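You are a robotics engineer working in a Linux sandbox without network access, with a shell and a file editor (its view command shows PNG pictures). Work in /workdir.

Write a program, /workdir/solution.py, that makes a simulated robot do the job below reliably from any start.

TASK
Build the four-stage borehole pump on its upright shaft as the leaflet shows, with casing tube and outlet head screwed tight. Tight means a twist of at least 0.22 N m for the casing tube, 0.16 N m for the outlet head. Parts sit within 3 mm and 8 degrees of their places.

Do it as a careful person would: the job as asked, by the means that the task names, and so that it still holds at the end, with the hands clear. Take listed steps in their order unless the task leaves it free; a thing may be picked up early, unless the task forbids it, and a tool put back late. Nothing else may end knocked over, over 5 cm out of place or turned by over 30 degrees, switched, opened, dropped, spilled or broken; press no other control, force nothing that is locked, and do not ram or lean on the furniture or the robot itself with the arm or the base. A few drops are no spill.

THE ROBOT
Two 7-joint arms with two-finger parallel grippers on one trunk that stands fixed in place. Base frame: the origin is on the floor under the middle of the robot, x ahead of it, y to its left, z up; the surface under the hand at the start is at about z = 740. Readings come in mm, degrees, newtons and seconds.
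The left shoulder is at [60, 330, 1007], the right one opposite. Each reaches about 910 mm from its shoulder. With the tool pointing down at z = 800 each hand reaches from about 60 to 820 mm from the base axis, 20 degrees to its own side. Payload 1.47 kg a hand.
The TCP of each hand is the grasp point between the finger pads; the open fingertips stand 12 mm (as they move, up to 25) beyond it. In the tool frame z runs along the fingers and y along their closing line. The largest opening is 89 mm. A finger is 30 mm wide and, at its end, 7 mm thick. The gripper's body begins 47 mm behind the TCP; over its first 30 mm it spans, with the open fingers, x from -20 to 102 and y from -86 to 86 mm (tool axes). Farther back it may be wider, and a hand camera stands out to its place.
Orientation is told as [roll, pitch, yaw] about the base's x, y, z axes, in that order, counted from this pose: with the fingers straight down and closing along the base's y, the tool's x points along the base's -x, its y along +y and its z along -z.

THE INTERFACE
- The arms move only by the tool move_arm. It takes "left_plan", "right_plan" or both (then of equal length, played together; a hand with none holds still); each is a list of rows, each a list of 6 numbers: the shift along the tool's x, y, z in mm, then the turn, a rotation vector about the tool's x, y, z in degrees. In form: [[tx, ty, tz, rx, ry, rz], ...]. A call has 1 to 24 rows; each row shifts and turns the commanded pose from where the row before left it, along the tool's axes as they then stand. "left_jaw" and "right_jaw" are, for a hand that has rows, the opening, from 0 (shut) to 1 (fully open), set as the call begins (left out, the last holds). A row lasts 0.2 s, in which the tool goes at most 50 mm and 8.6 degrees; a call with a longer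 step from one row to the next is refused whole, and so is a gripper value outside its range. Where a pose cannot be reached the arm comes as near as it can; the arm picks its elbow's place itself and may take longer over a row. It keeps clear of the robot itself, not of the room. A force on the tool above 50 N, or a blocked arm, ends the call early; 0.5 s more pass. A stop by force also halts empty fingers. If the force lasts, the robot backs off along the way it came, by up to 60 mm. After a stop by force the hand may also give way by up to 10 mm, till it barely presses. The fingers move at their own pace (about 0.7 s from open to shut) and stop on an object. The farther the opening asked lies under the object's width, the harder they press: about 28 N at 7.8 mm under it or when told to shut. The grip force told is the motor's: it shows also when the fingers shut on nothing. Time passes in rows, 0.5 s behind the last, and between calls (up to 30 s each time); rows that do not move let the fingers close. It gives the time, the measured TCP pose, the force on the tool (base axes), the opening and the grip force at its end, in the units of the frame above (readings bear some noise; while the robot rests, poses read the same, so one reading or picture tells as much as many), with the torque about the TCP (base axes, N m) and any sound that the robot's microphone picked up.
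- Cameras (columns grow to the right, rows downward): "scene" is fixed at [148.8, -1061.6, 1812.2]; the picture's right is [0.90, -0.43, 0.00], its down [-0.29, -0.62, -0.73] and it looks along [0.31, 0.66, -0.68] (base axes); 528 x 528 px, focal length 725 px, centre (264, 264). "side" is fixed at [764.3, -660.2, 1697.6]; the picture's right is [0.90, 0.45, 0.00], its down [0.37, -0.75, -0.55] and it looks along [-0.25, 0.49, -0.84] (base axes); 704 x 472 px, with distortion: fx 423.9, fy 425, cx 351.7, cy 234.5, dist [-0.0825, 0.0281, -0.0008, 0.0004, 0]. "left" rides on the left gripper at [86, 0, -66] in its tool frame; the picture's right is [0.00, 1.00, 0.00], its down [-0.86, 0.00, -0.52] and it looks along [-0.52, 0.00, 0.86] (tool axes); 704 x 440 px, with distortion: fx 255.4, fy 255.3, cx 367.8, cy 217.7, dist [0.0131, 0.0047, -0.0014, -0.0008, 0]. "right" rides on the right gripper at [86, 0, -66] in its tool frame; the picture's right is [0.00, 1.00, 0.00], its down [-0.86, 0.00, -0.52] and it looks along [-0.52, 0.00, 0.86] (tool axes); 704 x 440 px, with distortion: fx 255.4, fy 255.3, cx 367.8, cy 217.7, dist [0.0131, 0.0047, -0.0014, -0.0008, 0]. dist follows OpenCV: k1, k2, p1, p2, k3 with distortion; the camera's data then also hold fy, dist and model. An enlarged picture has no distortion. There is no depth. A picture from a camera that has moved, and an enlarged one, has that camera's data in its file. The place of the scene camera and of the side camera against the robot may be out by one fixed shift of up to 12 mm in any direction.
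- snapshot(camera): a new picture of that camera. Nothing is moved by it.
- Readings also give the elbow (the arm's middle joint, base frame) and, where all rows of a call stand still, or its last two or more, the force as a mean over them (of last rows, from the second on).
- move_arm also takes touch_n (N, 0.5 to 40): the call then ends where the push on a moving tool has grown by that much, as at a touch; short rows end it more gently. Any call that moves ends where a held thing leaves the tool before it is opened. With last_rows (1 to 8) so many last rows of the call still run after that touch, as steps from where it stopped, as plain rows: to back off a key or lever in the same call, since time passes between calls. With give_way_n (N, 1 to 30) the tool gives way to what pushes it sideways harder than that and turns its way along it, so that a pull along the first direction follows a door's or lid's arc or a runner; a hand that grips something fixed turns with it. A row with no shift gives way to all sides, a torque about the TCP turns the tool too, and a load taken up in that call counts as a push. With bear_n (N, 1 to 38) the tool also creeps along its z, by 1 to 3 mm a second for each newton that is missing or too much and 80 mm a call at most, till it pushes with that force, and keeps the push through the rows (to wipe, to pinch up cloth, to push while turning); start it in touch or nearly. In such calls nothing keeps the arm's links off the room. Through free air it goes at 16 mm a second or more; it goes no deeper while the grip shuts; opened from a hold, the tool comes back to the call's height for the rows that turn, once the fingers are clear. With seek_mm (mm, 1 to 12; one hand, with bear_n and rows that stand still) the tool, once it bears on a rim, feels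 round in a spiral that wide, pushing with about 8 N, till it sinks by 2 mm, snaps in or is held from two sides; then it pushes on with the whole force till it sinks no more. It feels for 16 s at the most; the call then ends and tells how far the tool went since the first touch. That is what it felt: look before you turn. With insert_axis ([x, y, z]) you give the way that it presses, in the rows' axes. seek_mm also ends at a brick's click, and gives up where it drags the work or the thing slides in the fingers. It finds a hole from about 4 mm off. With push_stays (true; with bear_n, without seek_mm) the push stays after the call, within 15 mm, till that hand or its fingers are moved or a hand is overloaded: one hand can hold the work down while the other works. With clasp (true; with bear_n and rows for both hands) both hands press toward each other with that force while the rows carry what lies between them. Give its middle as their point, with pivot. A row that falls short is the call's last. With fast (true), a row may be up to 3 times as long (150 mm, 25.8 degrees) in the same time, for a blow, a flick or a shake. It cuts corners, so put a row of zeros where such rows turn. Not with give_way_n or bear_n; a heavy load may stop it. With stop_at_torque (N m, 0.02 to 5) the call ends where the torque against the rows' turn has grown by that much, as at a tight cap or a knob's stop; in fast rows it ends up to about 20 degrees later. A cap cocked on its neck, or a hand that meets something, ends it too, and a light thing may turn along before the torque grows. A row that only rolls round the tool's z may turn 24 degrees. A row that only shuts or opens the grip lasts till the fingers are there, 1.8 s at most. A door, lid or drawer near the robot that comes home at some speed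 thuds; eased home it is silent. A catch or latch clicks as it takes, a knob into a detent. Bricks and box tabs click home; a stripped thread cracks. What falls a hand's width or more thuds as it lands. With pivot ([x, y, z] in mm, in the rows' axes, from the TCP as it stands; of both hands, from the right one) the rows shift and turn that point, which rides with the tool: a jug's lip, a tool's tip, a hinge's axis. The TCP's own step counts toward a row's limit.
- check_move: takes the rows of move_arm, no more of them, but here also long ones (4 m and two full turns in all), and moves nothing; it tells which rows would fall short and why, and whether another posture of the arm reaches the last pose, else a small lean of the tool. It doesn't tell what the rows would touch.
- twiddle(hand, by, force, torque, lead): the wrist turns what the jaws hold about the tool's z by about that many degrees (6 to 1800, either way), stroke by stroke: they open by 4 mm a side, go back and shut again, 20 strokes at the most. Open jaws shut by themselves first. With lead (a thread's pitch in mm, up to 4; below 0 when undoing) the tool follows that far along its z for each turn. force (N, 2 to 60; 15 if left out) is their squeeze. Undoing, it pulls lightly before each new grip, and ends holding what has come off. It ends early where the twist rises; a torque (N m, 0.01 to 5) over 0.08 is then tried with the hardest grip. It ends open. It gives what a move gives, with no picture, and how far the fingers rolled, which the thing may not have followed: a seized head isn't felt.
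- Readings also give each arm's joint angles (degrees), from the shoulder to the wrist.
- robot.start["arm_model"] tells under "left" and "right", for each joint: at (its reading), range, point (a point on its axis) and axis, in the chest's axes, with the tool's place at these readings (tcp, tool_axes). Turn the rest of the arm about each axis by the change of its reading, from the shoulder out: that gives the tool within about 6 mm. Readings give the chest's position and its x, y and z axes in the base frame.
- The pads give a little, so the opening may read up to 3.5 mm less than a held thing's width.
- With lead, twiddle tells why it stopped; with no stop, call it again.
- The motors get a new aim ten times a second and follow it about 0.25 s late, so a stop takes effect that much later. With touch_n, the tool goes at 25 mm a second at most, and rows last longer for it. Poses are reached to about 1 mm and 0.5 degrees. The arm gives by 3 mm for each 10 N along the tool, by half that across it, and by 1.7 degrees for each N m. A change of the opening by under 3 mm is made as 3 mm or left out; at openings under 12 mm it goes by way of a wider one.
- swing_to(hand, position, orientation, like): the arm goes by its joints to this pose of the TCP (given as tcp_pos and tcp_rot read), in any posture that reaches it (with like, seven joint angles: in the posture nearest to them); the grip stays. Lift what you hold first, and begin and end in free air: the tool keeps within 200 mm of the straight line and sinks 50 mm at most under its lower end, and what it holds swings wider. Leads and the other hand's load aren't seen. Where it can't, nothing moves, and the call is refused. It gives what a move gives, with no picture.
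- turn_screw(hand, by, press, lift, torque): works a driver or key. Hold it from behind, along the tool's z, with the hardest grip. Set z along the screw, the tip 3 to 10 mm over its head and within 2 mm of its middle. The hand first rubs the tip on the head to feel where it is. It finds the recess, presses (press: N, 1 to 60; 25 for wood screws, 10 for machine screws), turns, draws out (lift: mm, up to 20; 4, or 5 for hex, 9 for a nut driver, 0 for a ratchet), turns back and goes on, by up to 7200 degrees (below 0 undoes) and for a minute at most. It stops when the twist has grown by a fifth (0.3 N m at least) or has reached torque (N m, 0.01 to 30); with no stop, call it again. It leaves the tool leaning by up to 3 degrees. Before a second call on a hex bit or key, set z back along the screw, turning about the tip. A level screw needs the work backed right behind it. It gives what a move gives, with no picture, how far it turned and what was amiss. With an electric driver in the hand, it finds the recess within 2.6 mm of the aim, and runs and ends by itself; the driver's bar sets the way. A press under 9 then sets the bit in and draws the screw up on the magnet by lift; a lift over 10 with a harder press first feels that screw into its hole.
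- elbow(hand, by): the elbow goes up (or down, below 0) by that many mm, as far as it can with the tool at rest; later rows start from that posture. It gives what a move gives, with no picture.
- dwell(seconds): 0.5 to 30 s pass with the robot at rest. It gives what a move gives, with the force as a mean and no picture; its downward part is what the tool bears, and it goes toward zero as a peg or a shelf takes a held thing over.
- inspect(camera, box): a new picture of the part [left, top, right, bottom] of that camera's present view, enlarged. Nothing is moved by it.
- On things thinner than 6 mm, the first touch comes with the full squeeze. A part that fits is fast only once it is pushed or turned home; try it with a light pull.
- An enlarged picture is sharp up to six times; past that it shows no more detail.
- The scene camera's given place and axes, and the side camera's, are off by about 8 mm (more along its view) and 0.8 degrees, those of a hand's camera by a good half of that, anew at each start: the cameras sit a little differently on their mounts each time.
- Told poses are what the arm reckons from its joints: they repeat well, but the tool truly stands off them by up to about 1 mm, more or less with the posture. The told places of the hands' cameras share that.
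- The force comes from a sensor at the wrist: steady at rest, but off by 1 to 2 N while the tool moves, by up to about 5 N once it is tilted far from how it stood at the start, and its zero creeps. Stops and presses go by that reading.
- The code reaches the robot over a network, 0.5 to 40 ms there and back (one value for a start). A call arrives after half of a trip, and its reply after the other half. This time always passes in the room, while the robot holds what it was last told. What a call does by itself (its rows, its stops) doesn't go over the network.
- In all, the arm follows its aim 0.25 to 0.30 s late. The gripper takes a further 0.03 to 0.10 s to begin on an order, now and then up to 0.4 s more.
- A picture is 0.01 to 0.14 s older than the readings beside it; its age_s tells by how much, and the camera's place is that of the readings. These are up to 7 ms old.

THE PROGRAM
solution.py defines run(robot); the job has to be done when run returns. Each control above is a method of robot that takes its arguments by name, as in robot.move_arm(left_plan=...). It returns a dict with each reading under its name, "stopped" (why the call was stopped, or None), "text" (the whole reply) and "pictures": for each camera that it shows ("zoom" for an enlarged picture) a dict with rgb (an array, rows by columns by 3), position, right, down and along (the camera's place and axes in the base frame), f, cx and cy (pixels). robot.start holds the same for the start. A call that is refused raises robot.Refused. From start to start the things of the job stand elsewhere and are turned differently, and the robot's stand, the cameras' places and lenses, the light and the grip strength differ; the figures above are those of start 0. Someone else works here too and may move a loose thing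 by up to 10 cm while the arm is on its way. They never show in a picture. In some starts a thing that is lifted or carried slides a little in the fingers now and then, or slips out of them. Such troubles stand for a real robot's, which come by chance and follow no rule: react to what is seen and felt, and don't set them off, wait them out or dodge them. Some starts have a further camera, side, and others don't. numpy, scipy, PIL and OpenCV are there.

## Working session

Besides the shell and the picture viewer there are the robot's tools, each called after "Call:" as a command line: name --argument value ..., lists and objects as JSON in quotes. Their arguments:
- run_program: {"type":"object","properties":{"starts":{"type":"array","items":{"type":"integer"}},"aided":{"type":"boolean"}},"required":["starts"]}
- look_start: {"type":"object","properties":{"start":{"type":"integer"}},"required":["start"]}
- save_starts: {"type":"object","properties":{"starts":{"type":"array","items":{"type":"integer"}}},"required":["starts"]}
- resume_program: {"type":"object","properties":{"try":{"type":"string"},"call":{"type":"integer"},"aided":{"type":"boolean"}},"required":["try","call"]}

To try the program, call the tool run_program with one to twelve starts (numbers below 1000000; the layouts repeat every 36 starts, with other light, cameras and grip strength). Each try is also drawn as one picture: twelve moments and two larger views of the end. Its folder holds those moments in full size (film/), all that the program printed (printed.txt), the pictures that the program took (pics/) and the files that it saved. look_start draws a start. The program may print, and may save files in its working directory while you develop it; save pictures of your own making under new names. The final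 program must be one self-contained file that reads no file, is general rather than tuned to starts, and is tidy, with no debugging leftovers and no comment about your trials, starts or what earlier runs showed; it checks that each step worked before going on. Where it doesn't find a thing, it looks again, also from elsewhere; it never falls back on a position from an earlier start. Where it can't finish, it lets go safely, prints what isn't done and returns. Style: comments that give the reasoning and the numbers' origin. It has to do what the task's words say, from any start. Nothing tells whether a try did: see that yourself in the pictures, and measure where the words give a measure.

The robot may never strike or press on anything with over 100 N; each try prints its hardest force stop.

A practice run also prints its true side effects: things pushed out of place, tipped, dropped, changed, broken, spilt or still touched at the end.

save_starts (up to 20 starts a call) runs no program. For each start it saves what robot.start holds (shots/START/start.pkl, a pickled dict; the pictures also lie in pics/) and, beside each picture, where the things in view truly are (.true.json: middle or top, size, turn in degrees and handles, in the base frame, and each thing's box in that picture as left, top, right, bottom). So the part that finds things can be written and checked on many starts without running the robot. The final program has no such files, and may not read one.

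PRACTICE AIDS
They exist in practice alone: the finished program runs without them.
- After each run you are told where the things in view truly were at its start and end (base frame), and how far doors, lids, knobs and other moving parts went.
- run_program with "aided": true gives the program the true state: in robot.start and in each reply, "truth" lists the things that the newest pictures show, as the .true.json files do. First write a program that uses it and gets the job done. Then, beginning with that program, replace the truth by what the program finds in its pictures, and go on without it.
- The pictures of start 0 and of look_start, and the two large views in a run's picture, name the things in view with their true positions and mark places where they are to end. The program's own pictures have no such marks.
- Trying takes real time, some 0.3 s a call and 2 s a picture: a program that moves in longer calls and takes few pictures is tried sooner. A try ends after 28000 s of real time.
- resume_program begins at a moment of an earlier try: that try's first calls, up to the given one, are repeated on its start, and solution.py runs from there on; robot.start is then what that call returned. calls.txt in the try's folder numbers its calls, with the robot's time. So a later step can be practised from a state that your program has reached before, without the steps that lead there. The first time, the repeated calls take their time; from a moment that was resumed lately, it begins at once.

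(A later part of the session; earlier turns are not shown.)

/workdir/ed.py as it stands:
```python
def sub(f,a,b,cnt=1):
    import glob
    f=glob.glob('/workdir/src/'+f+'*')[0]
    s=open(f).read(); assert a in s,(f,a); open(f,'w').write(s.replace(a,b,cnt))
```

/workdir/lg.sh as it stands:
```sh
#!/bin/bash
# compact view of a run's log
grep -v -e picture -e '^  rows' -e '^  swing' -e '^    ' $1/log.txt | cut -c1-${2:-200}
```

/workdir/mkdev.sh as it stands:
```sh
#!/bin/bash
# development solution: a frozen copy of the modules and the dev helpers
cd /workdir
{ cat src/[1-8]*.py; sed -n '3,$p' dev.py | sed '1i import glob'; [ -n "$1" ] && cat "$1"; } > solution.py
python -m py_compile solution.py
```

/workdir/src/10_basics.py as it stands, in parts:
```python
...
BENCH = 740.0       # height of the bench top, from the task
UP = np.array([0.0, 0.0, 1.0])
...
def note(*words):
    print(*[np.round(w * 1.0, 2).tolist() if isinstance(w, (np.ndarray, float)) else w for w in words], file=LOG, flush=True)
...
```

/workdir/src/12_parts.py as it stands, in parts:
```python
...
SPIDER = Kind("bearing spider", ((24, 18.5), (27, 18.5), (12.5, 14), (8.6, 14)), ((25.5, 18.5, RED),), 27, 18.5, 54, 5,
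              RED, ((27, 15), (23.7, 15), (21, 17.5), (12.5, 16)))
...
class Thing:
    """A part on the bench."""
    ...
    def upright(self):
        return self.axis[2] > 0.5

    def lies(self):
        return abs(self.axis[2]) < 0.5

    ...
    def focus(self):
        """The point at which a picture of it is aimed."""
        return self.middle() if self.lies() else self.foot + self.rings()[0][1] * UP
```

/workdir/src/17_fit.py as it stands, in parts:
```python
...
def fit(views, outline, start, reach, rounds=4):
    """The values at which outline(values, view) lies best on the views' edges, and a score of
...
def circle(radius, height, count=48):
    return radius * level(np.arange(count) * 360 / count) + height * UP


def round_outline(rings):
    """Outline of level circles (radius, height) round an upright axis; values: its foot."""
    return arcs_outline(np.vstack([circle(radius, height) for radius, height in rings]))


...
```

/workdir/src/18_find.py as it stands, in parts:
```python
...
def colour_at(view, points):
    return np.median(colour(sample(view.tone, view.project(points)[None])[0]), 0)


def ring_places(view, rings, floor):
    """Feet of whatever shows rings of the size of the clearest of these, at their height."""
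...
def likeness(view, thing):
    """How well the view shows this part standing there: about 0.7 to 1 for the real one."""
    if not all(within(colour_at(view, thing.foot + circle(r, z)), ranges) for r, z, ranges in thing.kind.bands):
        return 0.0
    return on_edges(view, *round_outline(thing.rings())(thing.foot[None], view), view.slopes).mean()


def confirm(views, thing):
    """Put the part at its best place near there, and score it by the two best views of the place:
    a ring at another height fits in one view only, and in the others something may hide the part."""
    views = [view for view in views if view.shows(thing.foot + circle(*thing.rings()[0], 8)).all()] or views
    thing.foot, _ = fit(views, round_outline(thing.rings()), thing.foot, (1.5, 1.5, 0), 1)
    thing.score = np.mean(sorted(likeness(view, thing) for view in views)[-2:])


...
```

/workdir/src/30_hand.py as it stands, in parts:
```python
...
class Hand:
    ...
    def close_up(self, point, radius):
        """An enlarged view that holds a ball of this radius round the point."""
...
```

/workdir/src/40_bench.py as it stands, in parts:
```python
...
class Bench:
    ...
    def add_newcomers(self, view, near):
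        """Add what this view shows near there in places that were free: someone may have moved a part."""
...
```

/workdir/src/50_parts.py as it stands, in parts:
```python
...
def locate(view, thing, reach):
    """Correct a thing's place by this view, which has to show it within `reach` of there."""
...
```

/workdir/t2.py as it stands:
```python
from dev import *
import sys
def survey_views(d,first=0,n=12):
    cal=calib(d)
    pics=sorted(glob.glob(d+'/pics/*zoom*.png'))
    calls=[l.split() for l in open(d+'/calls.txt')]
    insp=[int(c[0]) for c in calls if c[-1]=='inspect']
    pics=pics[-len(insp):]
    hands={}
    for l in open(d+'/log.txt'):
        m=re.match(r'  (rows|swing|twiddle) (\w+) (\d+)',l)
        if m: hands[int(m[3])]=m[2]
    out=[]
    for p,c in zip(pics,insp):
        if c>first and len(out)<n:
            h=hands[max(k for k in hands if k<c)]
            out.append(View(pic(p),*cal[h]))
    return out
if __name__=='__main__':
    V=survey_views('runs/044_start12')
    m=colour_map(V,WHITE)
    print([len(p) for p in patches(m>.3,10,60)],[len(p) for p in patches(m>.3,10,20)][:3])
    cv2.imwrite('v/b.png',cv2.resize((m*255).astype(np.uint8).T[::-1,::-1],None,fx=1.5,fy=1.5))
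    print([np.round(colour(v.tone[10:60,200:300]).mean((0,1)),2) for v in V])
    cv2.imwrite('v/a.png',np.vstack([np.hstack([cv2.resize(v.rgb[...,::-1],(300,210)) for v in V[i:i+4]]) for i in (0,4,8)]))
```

View /workdir/v/a.png

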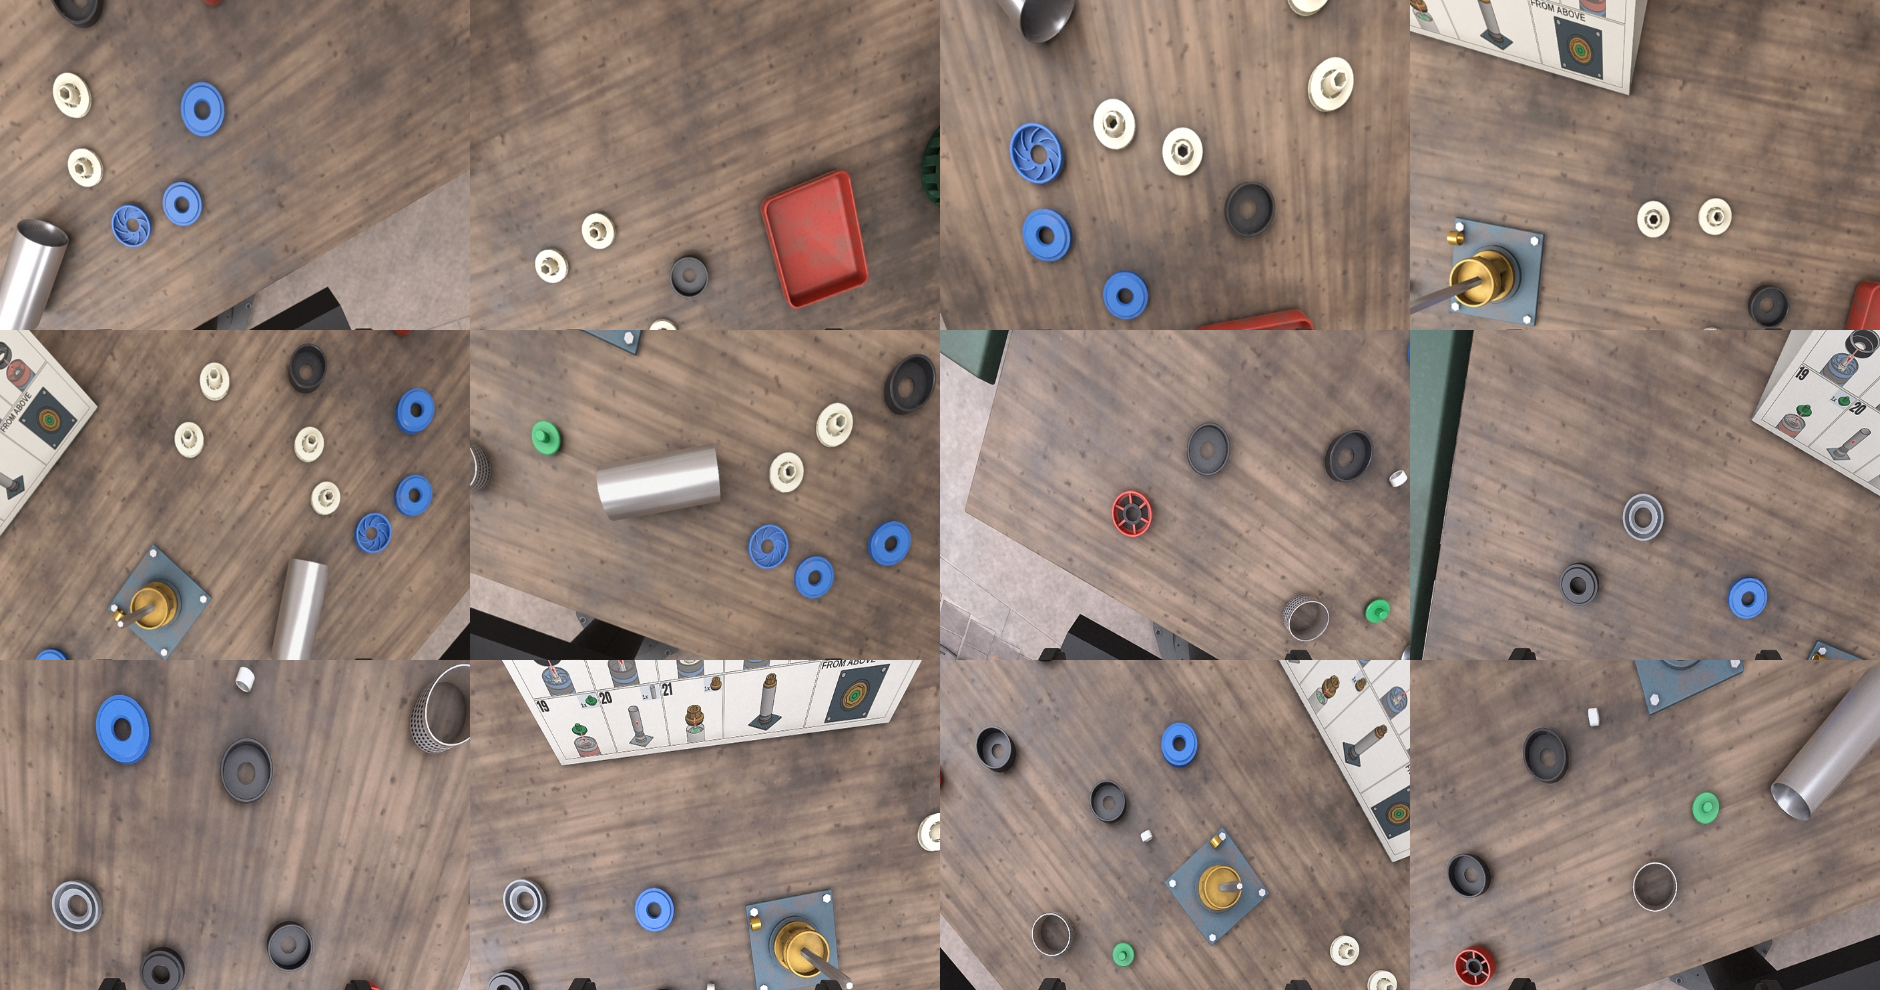

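```bash
cd /workdir; grep -n -E "head|LOST|SETBACK|Setback" runs/041_start11/log.txt runs/041_start11/printed.txt | cut -c1-200 | head; cat > t7.py <<'E'
from t2 import *
V=survey_views('runs/041_start11',338)
for i,v in enumerate(V):
    for rings,axis in ((SPIDER.rings,UP),(SPIDER.underside,-UP)):
        for f in ring_places(v,rings,BENCH):
            if np.linalg.norm(f[:2]-[365,448])<30:
                t=Thing(SPIDER,f,axis);print(i,axis[2],f,likeness(v,t),colour_at(v,f+circle(34,0)),colour_at(v,f+circle(25.5,18.5)));confirm(V,t);print(t.foot,t.score)
E
python t7.py
```

```text
runs/041_start11/log.txt:36:    outlet head [580.04, -396.89, 740.0] 0.79 None
runs/041_start11/log.txt:39:TAKE valve seat [693.0, 377.61, 740.0] left heading 67.5 lean 44.0 70 1.18
runs/041_start11/log.txt:57:TAKE strainer ring [464.0, 135.14, 740.0] right heading 112.5 lean 44.0 75 1.31
runs/041_start11/log.txt:76:TAKE stage diffuser [763.0, -189.69, 740.0] right heading 67.5 lean 44.0 70 0.67
runs/041_start11/log.txt:94:TAKE thrust spacer [588.5, 187.32, 740.0] right heading -7.5 lean 44.0 32.5 0.61
runs/041_start11/log.txt:114:TAKE stage diffuser [778.5, 97.22, 740.0] left heading -75.0 lean 44.0 70 0.54
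runs/041_start11/log.txt:133:TAKE bearing sleeve [530.5, -35.95, 740.0] right heading 142.5 lean 44.0 32 2.48
runs/041_start11/log.txt:152:TAKE stage diffuser [487.0, -228.0, 740.0] left heading 22.5 lean 44.0 70 1.01
runs/041_start11/log.txt:183:TAKE stage diffuser [556.0, -106.43, 740.0] right heading 120.0 lean 44.0 70 2.1
runs/041_start11/log.txt:202:TAKE stage impeller [673.5, -83.4, 740.0] left heading 22.5 lean 44.0 32.5 0.59
6 1.0 [364.   447.56 740.  ] 0.7834140085062883 [-0.09  0.01  0.01] [0.16 0.46 0.04]
[363.5  447.06 740.  ] 0.3951388131160704
6 -1.0 [363.  447.4 740. ] 0.6232133895837826 [-0.08  0.01  0.01] [0.16 0.42 0.04]
[363.5 447.4 740. ] 0.3190495046534505
11 1.0 [367.   433.22 740.  ] 0.3721452708588606 [-0.05 -0.    0.03] [-0.67  0.37  0.01]
[368.5  432.72 740.  ] 0.1797018667404872
11 1.0 [363.   446.22 740.  ] 0.8380693524631745 [-0.14  0.02  0.02] [0.13 0.36 0.06]
[363.5  447.22 740.  ] 0.3956863980831471
11 -1.0 [367.   434.35 740.  ] 0.0 [-0.06 -0.    0.02] [-0.74  0.51 -0.02]
[367.5  433.85 740.  ] 0.0
11 -1.0 [363.   448.35 740.  ] 0.0 [-0.16  0.03  0.02] [0.22 0.26 0.07]
[363.5  447.35 740.  ] 0.3191455010881075
```

```bash
cd /workdir; grep -n -A22 -E "TAKE outlet head" runs/041_start11/log.txt | cut -c1-220 | tail -24; python - <<'E'
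from ed import sub
sub('12','RED = (-0.7, 0.5), (0.3, 1.3)','RED = (-0.7, 0.5), (0.2, 1.3)')
E
```

```text
399:TAKE outlet head [580.04, -396.89, 740.0] right heading -82.5 lean 44.0 58 2.02
400-  swing right 296 468.6 0.41 tcp [579.0, -389.9, 971.4] err [-0.04, -0.61, -0.2] j [23, 11, -14, 111, -45, 68, 113] F [0.7, 0.2, 0.5] w 88.9  
401-  picture right [580.04, -396.89, 783.0] 110
402-  located [0.59, 0.67, 0.0] 0.88 True
403-  rows right 298 470.1 3 {'right_jaw': 0.6531531531531531} tcp [580.3, -388.9, 869.6] err [0.67, -0.28, -0.0] j [22, 20, -14, 116, -48, 57, 123] F [0.5, 0.2, 0.2] w 57.7  
404-  rows right 299 473.7 2 {'touch_n': 6.0} tcp [579.7, -388.2, 794.5] err [0.07, 0.42, -0.1] j [22, 30, -15, 116, -51, 50, 130] F [0.2, 0.1, 0.5] w 57.7  
405-  picture right [580.63, -396.22, 783.0] 40
406-  located [-0.44, -0.4, 0.0] 0.81 True
407-  rows right 301 475.4 1 {'right_jaw': 0.0} tcp [579.0, -388.3, 794.7] err [-0.63, 0.32, 0.1] j [22, 29, -15, 116, -51, 50, 130] F [-0.3, 0.0, 0.4] w 42.1  
408-  shut 42.1
409-  rows right 302 477.0 5 {} tcp [579.5, -388.3, 971.0] err [-0.13, 0.32, -0.6] j [23, 11, -14, 111, -45, 68, 113] F [0.4, 0.3, -3.7] w 42.1  
410-  rows right 303 480.8 17 {} tcp [422.9, 96.8, 970.0] err [43.84, -134.84, -1.0] j [64, 63, -7, 24, -25, 126, 132] F [0.4, 0.2, -3.9] w 41.7  
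411-  rows right 304 481.7 2 {} tcp [423.2, 97.1, 970.3] err [44.14, -134.54, -0.7] j [64, 63, -7, 24, -24, 126, 132] F [0.2, 0.2, -3.4] w 41.7  
412-  rows right 305 482.5 4 {} tcp [422.1, 97.9, 970.7] err [43.04, -133.74, -0.3] j [64, 64, -8, 24, -24, 126, 132] F [0.1, 0.1, -3.5] w 41.7  
413-  rows right 306 483.4 2 {} tcp [422.2, 97.9, 970.5] err [43.14, -133.74, -0.5] j [64, 64, -8, 24, -24, 126, 132] F [0.2, 0.1, -3.6] w 41.7  
414-  rows right 307 484.3 4 {} tcp [421.0, 98.8, 970.6] err [41.94, -132.84, -0.4] j [64, 64, -9, 24, -23, 126, 132] F [0.2, 0.0, -3.4] w 41.7  
415-  rows right 308 485.2 2 {} tcp [421.0, 98.7, 970.5] err [41.94, -132.94, -0.5] j [64, 64, -9, 24, -23, 126, 132] F [0.2, 0.0, -3.4] w 41.7  
416-SKIP outlet head the arm does not reach
417-  rows right 309 485.9 1 {} tcp [421.1, 98.3, 971.3] err [0.1, -0.4, -0.41] j [64, 65, -10, 21, -23, 127, 131] F [0.3, -0.1, -3.4] w 41.7  
418-SET DOWN outlet head 1023.52 [400.0, 280.0, 740.0] 90.0
419-  rows right 310 487.3 6 {} tcp [419.9, 100.9, 969.6] err [25.03, -185.76, 84.9] j [65, 65, -10, 22, -22, 126, 131] F [0.3, 0.1, -3.2] w 41.7  
420-  rows right 311 488.3 2 {} tcp [419.9, 101.0, 969.7] err [25.03, -185.66, 85.0] j [65, 65, -10, 22, -22, 126, 131] F [0.2, 0.0, -3.3] w 41.7  
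421-  rows right 312 489.1 6 {} tcp [418.8, 104.0, 968.0] err [23.93, -182.66, 83.3] j [65, 64, -11, 23, -21, 125, 131] F [0.2, 0.1, -3.4] w 41.7  
```

```bash
cd /workdir; cat t5.py; python - <<'E'
from ed import sub
sub('10','from dataclasses import dataclass, field','from dataclasses import dataclass, field, replace')
sub('50','''    view = hand.close_up(thing.focus(), 110)
    locate(view, thing, 6)
    return not bench.add_newcomers(view, thing.foot)
''','''    view, upright = hand.close_up(thing.focus(), thing.extent() + 16), thing.upright()
    if thing.kind.underside and not thing.lies():
        # It may have been dropped, and from afar its two faces look much alike.
        faces = [replace(thing, axis=axis) for axis in (UP, -UP)]
        note("  faces", *[fit([view], round_outline(face.rings()), face.foot, (6, 6, 0))[1] for face in faces])
        thing.axis = max(faces, key=lambda face: fit([view], round_outline(face.rings()), face.foot, (6, 6, 0))[1]).axis
        thing.sure = True
    locate(view, thing, 6)
    return not bench.add_newcomers(hand.close_up(thing.focus(), 110), thing.foot) and thing.upright() == upright
''')
sub('50','hand.close_up(thing.focus(), max(kind.radius, kind.height / 2) + 25)','hand.close_up(thing.focus(), thing.extent() + 25)')
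sub('12','''    def middle(self):
''','''    def extent(self):
        """How far it reaches from its middle, as seen from above."""
        return max(self.kind.radius, self.kind.height / 2 * self.lies())

    def middle(self):
''')
E
```

```text
from t4 import *
import collections
R=collections.defaultdict(list)
for d in sorted(glob.glob('runs/031*')+glob.glob('runs/04[34]*')):
    tour=False;name=None;labels=[]
    for l in open(d+'/log.txt'):
        if l.startswith('TOUR'): tour=True
        if l.startswith('TAKE'):
            name=l[5:l.index(' [')];lean=round(float(l.split()[-3]))
            state='inv' if tour and lean==62 else 'lie' if re.search(r'\] \[-?[01]\.\d+, -?[01]\.\d+, -?0\.0\]',l) else 'up'
        if l.startswith('  located'): labels.append((name,state,lean))
    P=pics_of(d,'^  located')
    assert len(P)==len(labels),(d,len(P),len(labels))
    for (f,cal,l,pt,rad),(name,state,lean) in zip(P,labels):
        k=K[name]
        if not k.underside or state=='lie' or 'False' in l: continue
        v=View(pic(f),*cal)
        s=[fit([v],round_outline(r),at_height(pt,BENCH),(6,6,0))[1] for r in (k.rings,k.underside)]
        R[name,state,rad>100].append((round(s[0]-s[1],2),round(max(s),2),d[5:],f[-12:-9]))
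for key in sorted(R):
    v=sorted(R[key]);print(key,len(v),'diff',v[0][0],v[len(v)//2][0],v[-1][0],'best min',min(x[1] for x in v),v[0][2:] if key[1]=='up' else v[-1][2:])
```

```bash
cd /workdir; ./mkdev.sh; cat tl.sh
```

```text
#!/bin/bash
./lg.sh $1 170 | grep -v -e CHECKP -e calib -e '^  shut' -e CLOSE -e ignored| sed -e 's/-0\.0\([], ]\)/0\1/g; s/\.0\([],]\)/\1/g' | awk '/^TAKE/{printf "\nT %s %s %s c%s", $3,$(NF-6),$(NF-2),$NF; next} /^  located/{printf " L%s", $(NF-1); next} /^  turned/{printf " t%s",$NF; next} /^SET DOWN/{printf " S%s",$5; next} /^  stood/{printf " z%s",$NF; next} /^SEE/{printf " -> %s", index($0,"(")?substr($0,index($0,"(")):"?"; next} /^  refused/{printf " R"; next} {printf " | %s",$0}'; echo
```

Call:
run_program --starts '[2,4,9,12]'

```text
start 2: the program ran to its end; ended at 1255 s after 576 calls; force stops 0; side effects: none; picture: runs/045_start2/film.png
truly, at the start (base frame, mm): strainer ring middle [703.0, 2.0, 753.0], turned -7.0 degrees; thrust spacer middle [724.0, 221.0, 746.0], turned -120.0 degrees; stage cup middle [553.0, 355.0, 748.0], turned 84.0 degrees; stage impeller middle [344.0, 46.0, 750.0], turned -34.0 degrees; stage diffuser middle [397.0, -114.0, 746.0], turned 97.0 degrees; stage cup middle [360.0, 263.0, 748.0], turned 50.0 degrees; stage impeller middle [741.0, 119.0, 750.0], turned 130.0 degrees; stage diffuser middle [761.0, -216.0, 746.0], turned 152.0 degrees; stage cup middle [464.0, 147.0, 748.0], turned -35.0 degrees; stage impeller middle [697.0, -135.0, 750.0], turned -169.0 degrees; stage diffuser middle [499.0, -3.0, 746.0], turned -21.0 degrees; stage cup middle [611.0, 445.0, 748.0], turned -101.0 degrees; stage impeller middle [781.0, -27.0, 750.0], turned 53.0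 degrees; stage diffuser middle [596.0, -25.0, 746.0], turned -138.0 degrees; bearing sleeve middle [638.0, 114.0, 745.0], turned -147.0 degrees; bearing spider middle [749.0, 404.0, 749.0], turned 97.0 degrees
truly, at the end (base frame, mm): strainer ring middle [566.0, 90.0, 775.0], turned 13.0 degrees; thrust spacer middle [566.0, 90.0, 794.0], turned -141.0 degrees; stage cup middle [565.0, 90.0, 871.0], turned 72.0 degrees; stage impeller middle [565.0, 90.0, 877.0], turned -26.0 degrees; stage diffuser middle [565.0, 90.0, 881.0], turned 147.0 degrees; stage cup middle [565.0, 90.0, 805.0], turned 29.0 degrees; stage impeller middle [565.0, 90.0, 855.0], turned 151.0 degrees; stage diffuser middle [565.0, 90.0, 816.0], turned -177.0 degrees; stage cup middle [565.0, 90.0, 827.0], turned -35.0 degrees; stage impeller middle [565.0, 90.0, 833.0], turned -149.0 degrees; stage diffuser middle [565.0, 90.0, 860.0], turned -8.0 degrees; stage cup middle [565.0, 90.0, 849.0], turned -138.0 degrees; stage impeller middle [565.0, 90.0, 811.0], turned 90.0 degrees; stage diffuser middle [565.0, 90.0, 838.0], turned -137.0 degrees; bearing sleeve middle [565.0, 90.0, 893.0], turned -119.0 degrees; bearing spider middle [565.0, 90.0, 894.0], turned 96.0 degrees
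The head finds no thread, so the tube is upside down
take off the casing tube: the arm does not reach
fit the casing tube: the arm does not reach
fit the casing tube: the arm does not reach
The pump is built; casing tube and outlet head are tight.

start 4: the program ran to its end; ended at 948 s after 536 calls; force stops 0; side effects: none; picture: runs/045_start4/film.png
truly, at the start (base frame, mm): strainer ring middle [513.0, 155.0, 753.0], turned 32.0 degrees; thrust spacer middle [636.0, -97.0, 746.0], turned 56.0 degrees; stage cup middle [409.0, 73.0, 748.0], turned -12.0 degrees; stage impeller middle [487.0, -106.0, 750.0], turned -179.0 degrees; stage diffuser middle [481.0, -294.0, 746.0], turned -69.0 degrees; stage cup middle [538.0, 370.0, 748.0], turned 49.0 degrees; stage impeller middle [541.0, -199.0, 750.0], turned -51.0 degrees; stage diffuser middle [771.0, -333.0, 746.0], turned -8.0 degrees; stage cup middle [495.0, 259.0, 748.0], turned -126.0 degrees; stage impeller middle [448.0, -401.0, 750.0], turned -130.0 degrees; stage diffuser middle [742.0, -81.0, 746.0], turned 141.0 degrees; stage cup middle [706.0, 364.0, 748.0], turned 0.0 degrees; stage impeller middle [387.0, -205.0, 750.0], turned 172.0 degrees; stage diffuser middle [764.0, 65.0, 746.0], turned -19.0 degrees; bearing sleeve middle [614.0, 134.0, 745.0], turned 121.0 degrees; bearing spider middle [734.0, 163.0, 749.0], turned 28.0 degrees
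truly, at the end (base frame, mm): strainer ring middle [566.0, -10.0, 775.0], turned 15.0 degrees; thrust spacer middle [565.0, -10.0, 794.0], turned 65.0 degrees; stage cup middle [565.0, -10.0, 849.0], turned -22.0 degrees; stage impeller middle [565.0, -10.0, 855.0], turned -150.0 degrees; stage diffuser middle [565.0, -10.0, 860.0], turned -49.0 degrees; stage cup middle [565.0, -10.0, 871.0], turned 27.0 degrees; stage impeller middle [565.0, -10.0, 811.0], turned -30.0 degrees; stage diffuser middle [565.0, -10.0, 882.0], turned 21.0 degrees; stage cup middle [565.0, -10.0, 805.0], turned -138.0 degrees; stage impeller middle [565.0, -10.0, 877.0], turned -91.0 degrees; stage diffuser middle [565.0, -10.0, 816.0], turned 121.0 degrees; stage cup middle [565.0, -9.0, 827.0], turned -40.0 degrees; stage impeller middle [565.0, -10.0, 833.0], turned -151.0 degrees; stage diffuser middle [565.0, -10.0, 838.0], turned -39.0 degrees; bearing sleeve middle [565.0, -10.0, 893.0], turned 107.0 degrees; bearing spider middle [565.0, -10.0, 894.0], turned 12.0 degrees
fit the thrust spacer: it is not where it was
fit the stage cup: it slipped out of the fingers
fit the bearing spider: it slipped out of the fingers
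The pump is built; casing tube and outlet head are tight.

start 9: the program ran to its end; ended at 1668 s after 719 calls; force stops 0; side effects: none; picture: runs/045_start9/film.png
truly, at the start (base frame, mm): strainer ring middle [589.0, 345.0, 753.0], turned -94.0 degrees; thrust spacer middle [790.0, 166.0, 746.0], turned 65.0 degrees; stage cup middle [403.0, -28.0, 748.0], turned 146.0 degrees; stage impeller middle [628.0, 23.0, 750.0], turned -78.0 degrees; stage diffuser middle [370.0, -334.0, 746.0], turned 130.0 degrees; stage cup middle [742.0, -130.0, 748.0], turned -97.0 degrees; stage impeller middle [795.0, -359.0, 750.0], turned -18.0 degrees; stage diffuser middle [507.0, -424.0, 746.0], turned 176.0 degrees; stage cup middle [679.0, 376.0, 748.0], turned 59.0 degrees; stage impeller middle [539.0, -151.0, 750.0], turned 87.0 degrees; stage diffuser middle [573.0, -228.0, 746.0], turned 1.0 degrees; stage cup middle [603.0, 205.0, 748.0], turned -66.0 degrees; stage impeller middle [652.0, -376.0, 750.0], turned -47.0 degrees; stage diffuser middle [747.0, -5.0, 746.0], turned -36.0 degrees; bearing sleeve middle [680.0, -140.0, 745.0], turned 111.0 degrees; bearing spider middle [656.0, 99.0, 749.0], turned -23.0 degrees
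truly, at the end (base frame, mm): strainer ring middle [566.0, -60.0, 775.0], turned -134.0 degrees; thrust spacer middle [565.0, -60.0, 794.0], turned 31.0 degrees; stage cup middle [565.0, -60.0, 871.0], turned 168.0 degrees; stage impeller middle [565.0, -60.0, 855.0], turned -88.0 degrees; stage diffuser middle [565.0, -60.0, 860.0], turned 161.0 degrees; stage cup middle [565.0, -60.0, 827.0], turned -117.0 degrees; stage impeller middle [565.0, -60.0, 811.0], turned 30.0 degrees; stage diffuser middle [564.0, -60.0, 882.0], turned -101.0 degrees; stage cup middle [565.0, -61.0, 849.0], turned 12.0 degrees; stage impeller middle [565.0, -60.0, 833.0], turned 90.0 degrees; stage diffuser middle [565.0, -61.0, 838.0], turned 12.0 degrees; stage cup middle [565.0, -60.0, 805.0], turned -96.0 degrees; stage impeller middle [565.0, -60.0, 877.0], turned -27.0 degrees; stage diffuser middle [565.0, -60.0, 816.0], turned -56.0 degrees; bearing sleeve middle [565.0, -60.0, 893.0], turned 114.0 degrees; bearing spider middle [564.0, -61.0, 894.0], turned -19.0 degrees
fit the valve seat: it slipped out of the fingers
The head finds no thread, so the tube is upside down
fit the outlet head: it slipped out of the fingers
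fit the casing tube: it slipped out of the fingers
fit the outlet head: something is in the fingers' way
The head finds no thread, so the tube is upside down
The pump is built; casing tube and outlet head are tight.

start 12: the program ran to its end; ended at 1169 s after 758 calls; force stops 0; side effects: none; picture: runs/045_start12/film.png
truly, at the start (base frame, mm): strainer ring middle [772.0, 382.0, 753.0], turned 140.0 degrees; thrust spacer middle [526.0, -158.0, 746.0], turned 102.0 degrees; stage cup middle [544.0, 420.0, 748.0], turned -180.0 degrees; stage impeller middle [585.0, 128.0, 750.0], turned 128.0 degrees; stage diffuser middle [815.0, -114.0, 746.0], turned -2.0 degrees; stage cup middle [638.0, -49.0, 748.0], turned -118.0 degrees; stage impeller middle [718.0, 68.0, 750.0], turned -88.0 degrees; stage diffuser middle [463.0, -259.0, 746.0], turned 130.0 degrees; stage cup middle [690.0, 284.0, 748.0], turned -166.0 degrees; stage impeller middle [471.0, -49.0, 750.0], turned -111.0 degrees; stage diffuser middle [798.0, -30.0, 746.0], turned -21.0 degrees; stage cup middle [464.0, 279.0, 748.0], turned -94.0 degrees; stage impeller middle [546.0, -217.0, 750.0], turned -154.0 degrees; stage diffuser middle [726.0, -197.0, 746.0], turned 81.0 degrees; bearing sleeve middle [618.0, 198.0, 745.0], turned -56.0 degrees; bearing spider middle [451.0, 103.0, 749.0], turned -75.0 degrees
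truly, at the end (base frame, mm): strainer ring middle [616.0, 40.0, 775.0], turned 130.0 degrees; thrust spacer middle [615.0, 40.0, 794.0], turned 117.0 degrees; stage cup middle [615.0, 40.0, 871.0], turned 150.0 degrees; stage impeller middle [615.0, 40.0, 855.0], turned 89.0 degrees; stage diffuser middle [615.0, 40.0, 838.0], turned 7.0 degrees; stage cup middle [614.0, 40.0, 827.0], turned -119.0 degrees; stage impeller middle [615.0, 40.0, 833.0], turned -89.0 degrees; stage diffuser middle [615.0, 40.0, 860.0], turned 159.0 degrees; stage cup middle [615.0, 40.0, 849.0], turned 173.0 degrees; stage impeller middle [615.0, 40.0, 877.0], turned -90.0 degrees; stage diffuser middle [614.0, 40.0, 816.0], turned 8.0 degrees; stage cup middle [614.0, 40.0, 805.0], turned -112.0 degrees; stage impeller middle [615.0, 40.0, 811.0], turned -90.0 degrees; stage diffuser middle [615.0, 40.0, 882.0], turned 120.0 degrees; bearing sleeve middle [615.0, 40.0, 893.0], turned -61.0 degrees; bearing spider middle [616.0, 40.0, 894.0], turned -95.0 degrees
fit the poppet: it slipped out of the fingers
fit the outlet head: it slipped out of the fingers
fit the outlet head: it is not where it was
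fit the outlet head: it is not where it was
fit the outlet head: it is not in its place
fit the outlet head: the fingers have not closed on it
fit the outlet head: the fingers have not closed on it
fit the outlet head: it is not where it was
Not done: fit the outlet head, tighten the outlet head
```

```bash
cd /workdir; cat lg.sh; n=$(grep -n "TAKE outlet head" runs/045_start12/log.txt | head -1 | cut -d: -f1); tail -n +$n runs/045_start12/log.txt | grep -v -E "^  (swing|picture)|^    " | cut -c1-190 | head -90
```

```text
#!/bin/bash
# compact view of a run's log
grep -v -e picture -e '^  rows' -e '^  swing' -e '^    ' $1/log.txt | cut -c1-${2:-200}
TAKE outlet head [812.84, -210.35, 740.0] [0.0, 0.0, 1.0] right heading 60.0 lean 44.0 58 0.44
  located [-0.3, 0.15, 0.0] 0.84 True
  rows right 480 792.5 4 {'right_jaw': 0.6531531531531531} tcp [808.3, -216.8, 870.1] err [-0.41, 0.04, 0.5] j [-14, 53, 24, 70, 30, 41, -83] F [0.0, -0.4, 0.3] w 58.0  
  rows right 481 796.0 2 {'touch_n': 6.0} tcp [808.7, -216.6, 795.3] err [-0.01, 0.24, 0.7] j [-14, 61, 25, 69, 31, 36, -88] F [0.2, -0.2, 0.2] w 58.0  
  located [0.79, -0.25, 0.0] 0.74 True
  rows right 483 797.9 1 {'right_jaw': 0.0} tcp [808.9, -217.0, 795.7] err [0.19, -0.16, 1.1] j [-14, 61, 25, 69, 31, 36, -88] F [1.7, -2.2, 2.4] w 42.1  
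  shut 42.1
  rows right 484 799.7 6 {} tcp [809.0, -216.6, 1000.4] err [0.29, 0.24, 0.5] j [-12, 46, 21, 62, 28, 54, -73] F [0.4, -0.1, 0.1] w 0.0 stopped in row 6 (right hand): the held thing left the
  EVENT 799.7 [809.0, -216.6, 1000.4] stopped in row 6 (right hand): the held thing left the tool; the commanded pose is now the measured one ['heard: thud']
LOST right [809.0, -216.6, 1000.4] 0.0
SETBACK fit the outlet head it slipped out of the fingers
  rows right 485 800.7 1 {'right_jaw': 0.11261261261261261} tcp [808.9, -216.5, 1000.6] err [-0.1, 0.1, 0.2] j [-12, 46, 21, 62, 28, 54, -73] F [0.3, -0.4, 0.1] w 9.9  
  rows left 486 801.5 1 {'left_jaw': 1.0} tcp [380.1, 449.8, 1099.8] err [0.1, -0.2, -0.2] j [-20, -39, 0, 134, 0, 70, 0] F [-0.9, 0.6, 0.3] w 88.9  
  rows right 487 802.9 1 {'right_jaw': 1.0} tcp [809.0, -216.4, 1000.6] err [0.0, 0.2, 0.2] j [-12, 46, 21, 62, 28, 54, -73] F [0.3, -0.4, 0.2] w 88.9  
  leaflet 1012
MAP [614.0, 38.75, 740.0] (array([879.,  68., 740.]), np.float64(0.0)) []
TAKE outlet head [679.88, -202.08, 740.0] [0.0, 0.0, 1.0] right heading 75.0 lean 44.0 58 1.17
  located [-2.0, 7.78, 0.0] 0.67 True
  rows right 517 843.0 4 {'right_jaw': 0.6531531531531531} tcp [675.2, -201.1, 869.6] err [-0.7, 0.6, -0.0] j [-18, 33, 22, 100, 45, 46, -107] F [0.3, -0.4, 0.2] w 58.0  
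  rows right 518 847.4 2 {'touch_n': 6.0} tcp [676.2, -202.0, 795.0] err [0.3, -0.3, 0.4] j [-18, 42, 23, 100, 47, 39, -113] F [1.7, -0.4, 1.2] w 58.5  
  located [0.59, -0.54, 0.0] 0.47 False
SETBACK fit the outlet head it is not where it was
  rows right 520 848.4 1 {'right_jaw': 0.7713963963963965} tcp [675.6, -201.8, 794.4] err [-0.3, -0.1, -0.2] j [-18, 42, 23, 100, 47, 39, -113] F [0.2, 0.0, 0.2] w 68.4  
  rows right 521 850.2 5 {} tcp [675.5, -202.4, 974.5] err [-0.4, -0.7, -0.2] j [-19, 24, 22, 96, 41, 55, -97] F [0.5, 0.0, 0.2] w 68.4  
  rows left 522 851.0 1 {'left_jaw': 1.0} tcp [379.9, 450.0, 1099.6] err [-0.1, 0.0, -0.4] j [-20, -39, 0, 134, 0, 70, -1] F [-1.1, 0.6, 0.1] w 88.9  
  rows right 523 852.0 1 {'right_jaw': 1.0} tcp [675.1, -202.0, 973.9] err [-0.8, -0.3, -0.8] j [-19, 24, 22, 96, 41, 55, -97] F [0.4, -0.1, 0.2] w 88.9  
  leaflet 1036
MAP [614.0, 38.75, 740.0] (array([879.,  68., 740.]), np.float64(0.0)) []
TAKE outlet head [673.5, -189.71, 740.0] [0.0, 0.0, 1.0] left heading 0.0 lean 44.0 58 0.6
  located [4.07, -3.56, 0.0] 0.6 True
  rows left 552 893.5 4 {'left_jaw': 0.6531531531531531} tcp [670.1, -193.4, 870.3] err [0.19, -0.13, 0.7] j [57, 60, -20, 59, -27, 36, 69] F [-1.4, 0.5, -0.1] w 58.0  
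  rows left 553 897.9 2 {'touch_n': 6.0} tcp [670.1, -193.8, 795.2] err [0.19, -0.53, 0.6] j [57, 68, -22, 57, -28, 32, 74] F [-2.4, 0.2, 1.1] w 58.5  
  located [1.63, -0.79, 0.0] 0.43 False
SETBACK fit the outlet head it is not where it was
  rows right 555 898.7 1 {'right_jaw': 1.0} tcp [380.0, -449.8, 1099.7] err [0.0, 0.2, -0.3] j [-20, -39, 0, 133, 0, 70, 0] F [0.2, -0.4, 0.2] w 88.9  
  rows left 556 899.7 1 {'left_jaw': 0.7713963963963965} tcp [669.9, -192.8, 794.9] err [-0.01, 0.47, 0.3] j [57, 67, -22, 58, -28, 31, 74] F [-1.2, 0.5, 0.0] w 68.4  
  rows left 557 901.5 5 {} tcp [669.8, -192.8, 975.0] err [-0.11, 0.47, 0.0] j [56, 53, -18, 53, -24, 46, 61] F [-1.1, 0.6, 0.0] w 68.4  
  rows left 572 921.5 1 {'left_jaw': 1.0} tcp [380.1, 450.1, 1099.8] err [0.1, 0.1, -0.2] j [-20, -39, 0, 133, 0, 70, 0] F [-1.0, 0.6, 0.0] w 88.9  
  leaflet 1041
MAP [614.0, 38.75, 740.0] (array([879.,  68., 740.]), np.float64(0.0)) ['outlet head']
  leaflet 1036
MAP [614.0, 38.75, 740.0] (array([879.,  66., 740.]), np.float64(0.0)) ['outlet head']
  axis right [0.0, 0.33, 0.0] -30.37 0.88
  rows right 614 975.7 1 {} tcp [605.9, 39.9, 1056.0] err [-0.5, 0.15, -0.2] j [50, 16, -9, 96, -44, 46, 75] F [-0.1, -0.9, 0.7] w 88.9  
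  rows right 615 977.1 1 {'right_jaw': 0.2882882882882883} tcp [607.1, 39.7, 1055.8] err [-0.43, -0.24, -0.4] j [50, 16, -9, 96, -44, 46, 75] F [-0.3, -0.9, 0.7] w 25.5  
  rows right 616 980.8 2 {'touch_n': 6.0} tcp [607.1, 40.2, 977.8] err [-0.43, 0.26, -0.15] j [51, 20, -11, 102, -50, 38, 84] F [-0.1, -0.8, 0.7] w 25.5  
  pressed outlet head False -12.15
  rows right 617 982.1 1 {'right_jaw': 0.6081081081081081} tcp [607.2, 40.1, 982.0] err [-0.33, 0.16, 0.05] j [50, 20, -11, 102, -50, 38, 84] F [0.1, -0.9, 0.5] w 53.6  
  rows right 618 983.0 1 {} tcp [607.2, 39.9, 1007.9] err [-0.33, -0.04, -0.8] j [50, 18, -10, 100, -47, 41, 80] F [0.3, -0.9, 0.7] w 53.6  
SETBACK fit the outlet head it is not in its place
  rows right 619 983.9 1 {'right_jaw': 0.7162162162162162} tcp [607.2, 40.0, 1008.4] err [-0.33, 0.06, -0.3] j [50, 18, -10, 100, -47, 41, 80] F [0.1, -1.1, 0.8] w 63.7  
  rows left 620 984.7 1 {'left_jaw': 1.0} tcp [380.4, 449.6, 1100.2] err [0.4, -0.4, 0.2] j [-20, -39, 0, 133, 0, 70, -1] F [-1.0, 0.6, 0.3] w 88.9  
  rows right 621 985.7 1 {'right_jaw': 1.0} tcp [607.5, 40.0, 1008.8] err [-0.03, 0.06, 0.1] j [50, 18, -10, 100, -47, 41, 80] F [0.1, -1.1, 0.8] w 88.9  
  leaflet 1030
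MAP [614.0, 38.75, 740.0] (array([879.,  70., 740.]), np.float64(0.0)) ['outlet head']
  leaflet 1037
MAP [614.0, 38.75, 740.0] (array([879.,  68., 740.]), np.float64(0.0)) []
TAKE outlet head [674.5, -188.89, 740.0] [0.0, 0.0, 1.0] right heading -45.0 lean 44.0 58 1.17
  located [3.48, -4.89, 0.0] 0.65 True
  rows right 677 1055.9 4 {'right_jaw': 0.6531531531531531} tcp [673.4, -188.6, 869.8] err [0.84, -0.24, 0.2] j [42, 31, -22, 104, -49, 41, 106] F [0.1, -0.5, 0.8] w 57.7  
  rows right 678 1059.5 2 {'touch_n': 6.0} tcp [673.3, -188.4, 795.4] err [0.74, -0.04, 0.8] j [42, 40, -23, 103, -52, 35, 113] F [-0.4, -0.8, 2.5] w 58.5  
  located [0.0, -0.15, 0.0] 0.55 True
  rows right 680 1060.6 1 {'right_jaw': 0.0} tcp [673.0, -188.4, 795.1] err [0.44, -0.04, 0.5] j [42, 40, -23, 103, -52, 34, 113] F [2.1, 0.0, 3.3] w 58.5  
  shut 58.5
SETBACK fit the outlet head the fingers have not closed on it
  rows right 681 1061.6 1 {'right_jaw': 0.7713963963963965} tcp [673.1, -188.4, 794.0] err [0.54, -0.04, -0.6] j [42, 40, -23, 103, -52, 35, 114] F [-0.3, -0.8, 0.8] w 68.9  
  rows right 682 1063.2 5 {} tcp [672.5, -188.2, 973.3] err [-0.06, 0.16, -0.9] j [42, 22, -21, 100, -44, 51, 95] F [0.0, -0.7, 0.4] w 68.9  
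  rows left 683 1063.9 1 {'left_jaw': 1.0} tcp [380.0, 449.7, 1099.7] err [0.0, -0.3, -0.3] j [-20, -39, 0, 134, 0, 70, 0] F [-1.1, 0.4, 0.6] w 88.9  
  rows right 684 1064.9 1 {'right_jaw': 1.0} tcp [672.9, -188.2, 973.8] err [0.34, 0.16, -0.4] j [42, 22, -21, 100, -44, 51, 95] F [0.2, -1.0, 0.5] w 88.9  
  leaflet 1011
MAP [614.0, 38.75, 740.0] (array([879.,  70., 740.]), np.float64(0.0)) []
TAKE outlet head [680.4, -201.59, 740.0] [0.0, 0.0, 1.0] right heading -82.5 lean 44.0 58 1.5
  located [-2.15, 7.26, 0.0] 0.62 True
  rows right 714 1106.7 4 {'right_jaw': 0.6531531531531531} tcp [676.9, -187.1, 869.4] err [-0.35, -0.37, -0.2] j [37, 51, -17, 66, -29, 80, 117] F [0.2, -0.5, 0.5] w 57.7  
  rows right 715 1110.3 2 {'touch_n': 6.0} tcp [677.9, -186.6, 796.0] err [0.65, 0.13, 1.4] j [37, 58, -16, 67, -29, 74, 121] F [0.9, -1.1, 3.2] w 58.5  
  located [0.35, 0.59, 0.0] 0.55 True
  rows right 717 1111.1 1 {} tcp [678.0, -186.6, 795.8] err [0.41, -0.46, 1.2] j [36, 58, -16, 67, -29, 74, 121] F [-0.3, -1.1, 3.2] w 58.5  
  rows right 718 1112.1 2 {} tcp [678.0, -186.4, 795.5] err [0.41, -0.26, 0.9] j [36, 58, -16, 67, -29, 74, 121] F [0.4, -1.1, 3.1] w 58.5  
  rows right 719 1113.7 1 {'right_jaw': 0.0} tcp [678.1, -186.3, 795.6] err [0.51, -0.16, 1.0] j [36, 58, -16, 67, -29, 74, 121] F [0.4, -1.1, 3.8] w 58.5  
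  shut 58.5
SETBACK fit the outlet head the fingers have not closed on it
  rows right 720 1114.7 1 {'right_jaw': 0.7713963963963965} tcp [678.0, -186.1, 794.5] err [0.41, 0.04, -0.1] j [36, 58, -16, 67, -29, 74, 121] F [0.0, -0.7, 0.5] w 68.9  
  rows right 721 1117.1 5 {} tcp [678.1, -186.1, 973.4] err [0.51, 0.04, -0.8] j [38, 48, -18, 57, -28, 91, 109] F [0.1, -0.8, 0.5] w 68.9  
  rows left 722 1117.9 1 {'left_jaw': 1.0} tcp [380.4, 449.7, 1099.8] err [0.4, -0.3, -0.2] j [-20, -39, 0, 133, 0, 70, -1] F [-0.9, 0.2, 0.7] w 88.9  
  rows right 723 1119.7 1 {'right_jaw': 1.0} tcp [677.1, -186.3, 974.4] err [-0.49, -0.16, 0.2] j [38, 47, -18, 57, -29, 91, 109] F [0.2, -0.7, 0.5] w 88.9  
  leaflet 1040
MAP [614.0, 38.75, 740.0] (array([879.,  70., 740.]), np.float64(0.0)) []
TAKE outlet head [673.5, -189.48, 740.0] [0.0, 0.0, 1.0] left heading 0.0 lean 44.0 58 8.6
  located [4.15, -3.7, 0.0] 0.6 True
  rows left 752 1159.0 4 {'left_jaw': 0.6531531531531531} tcp [670.1, -192.8, 869.4] err [0.12, 0.39, -0.2] j [57, 60, -20, 59, -27, 36, 69] F [-1.2, 0.1, 0.5] w 58.0  
```

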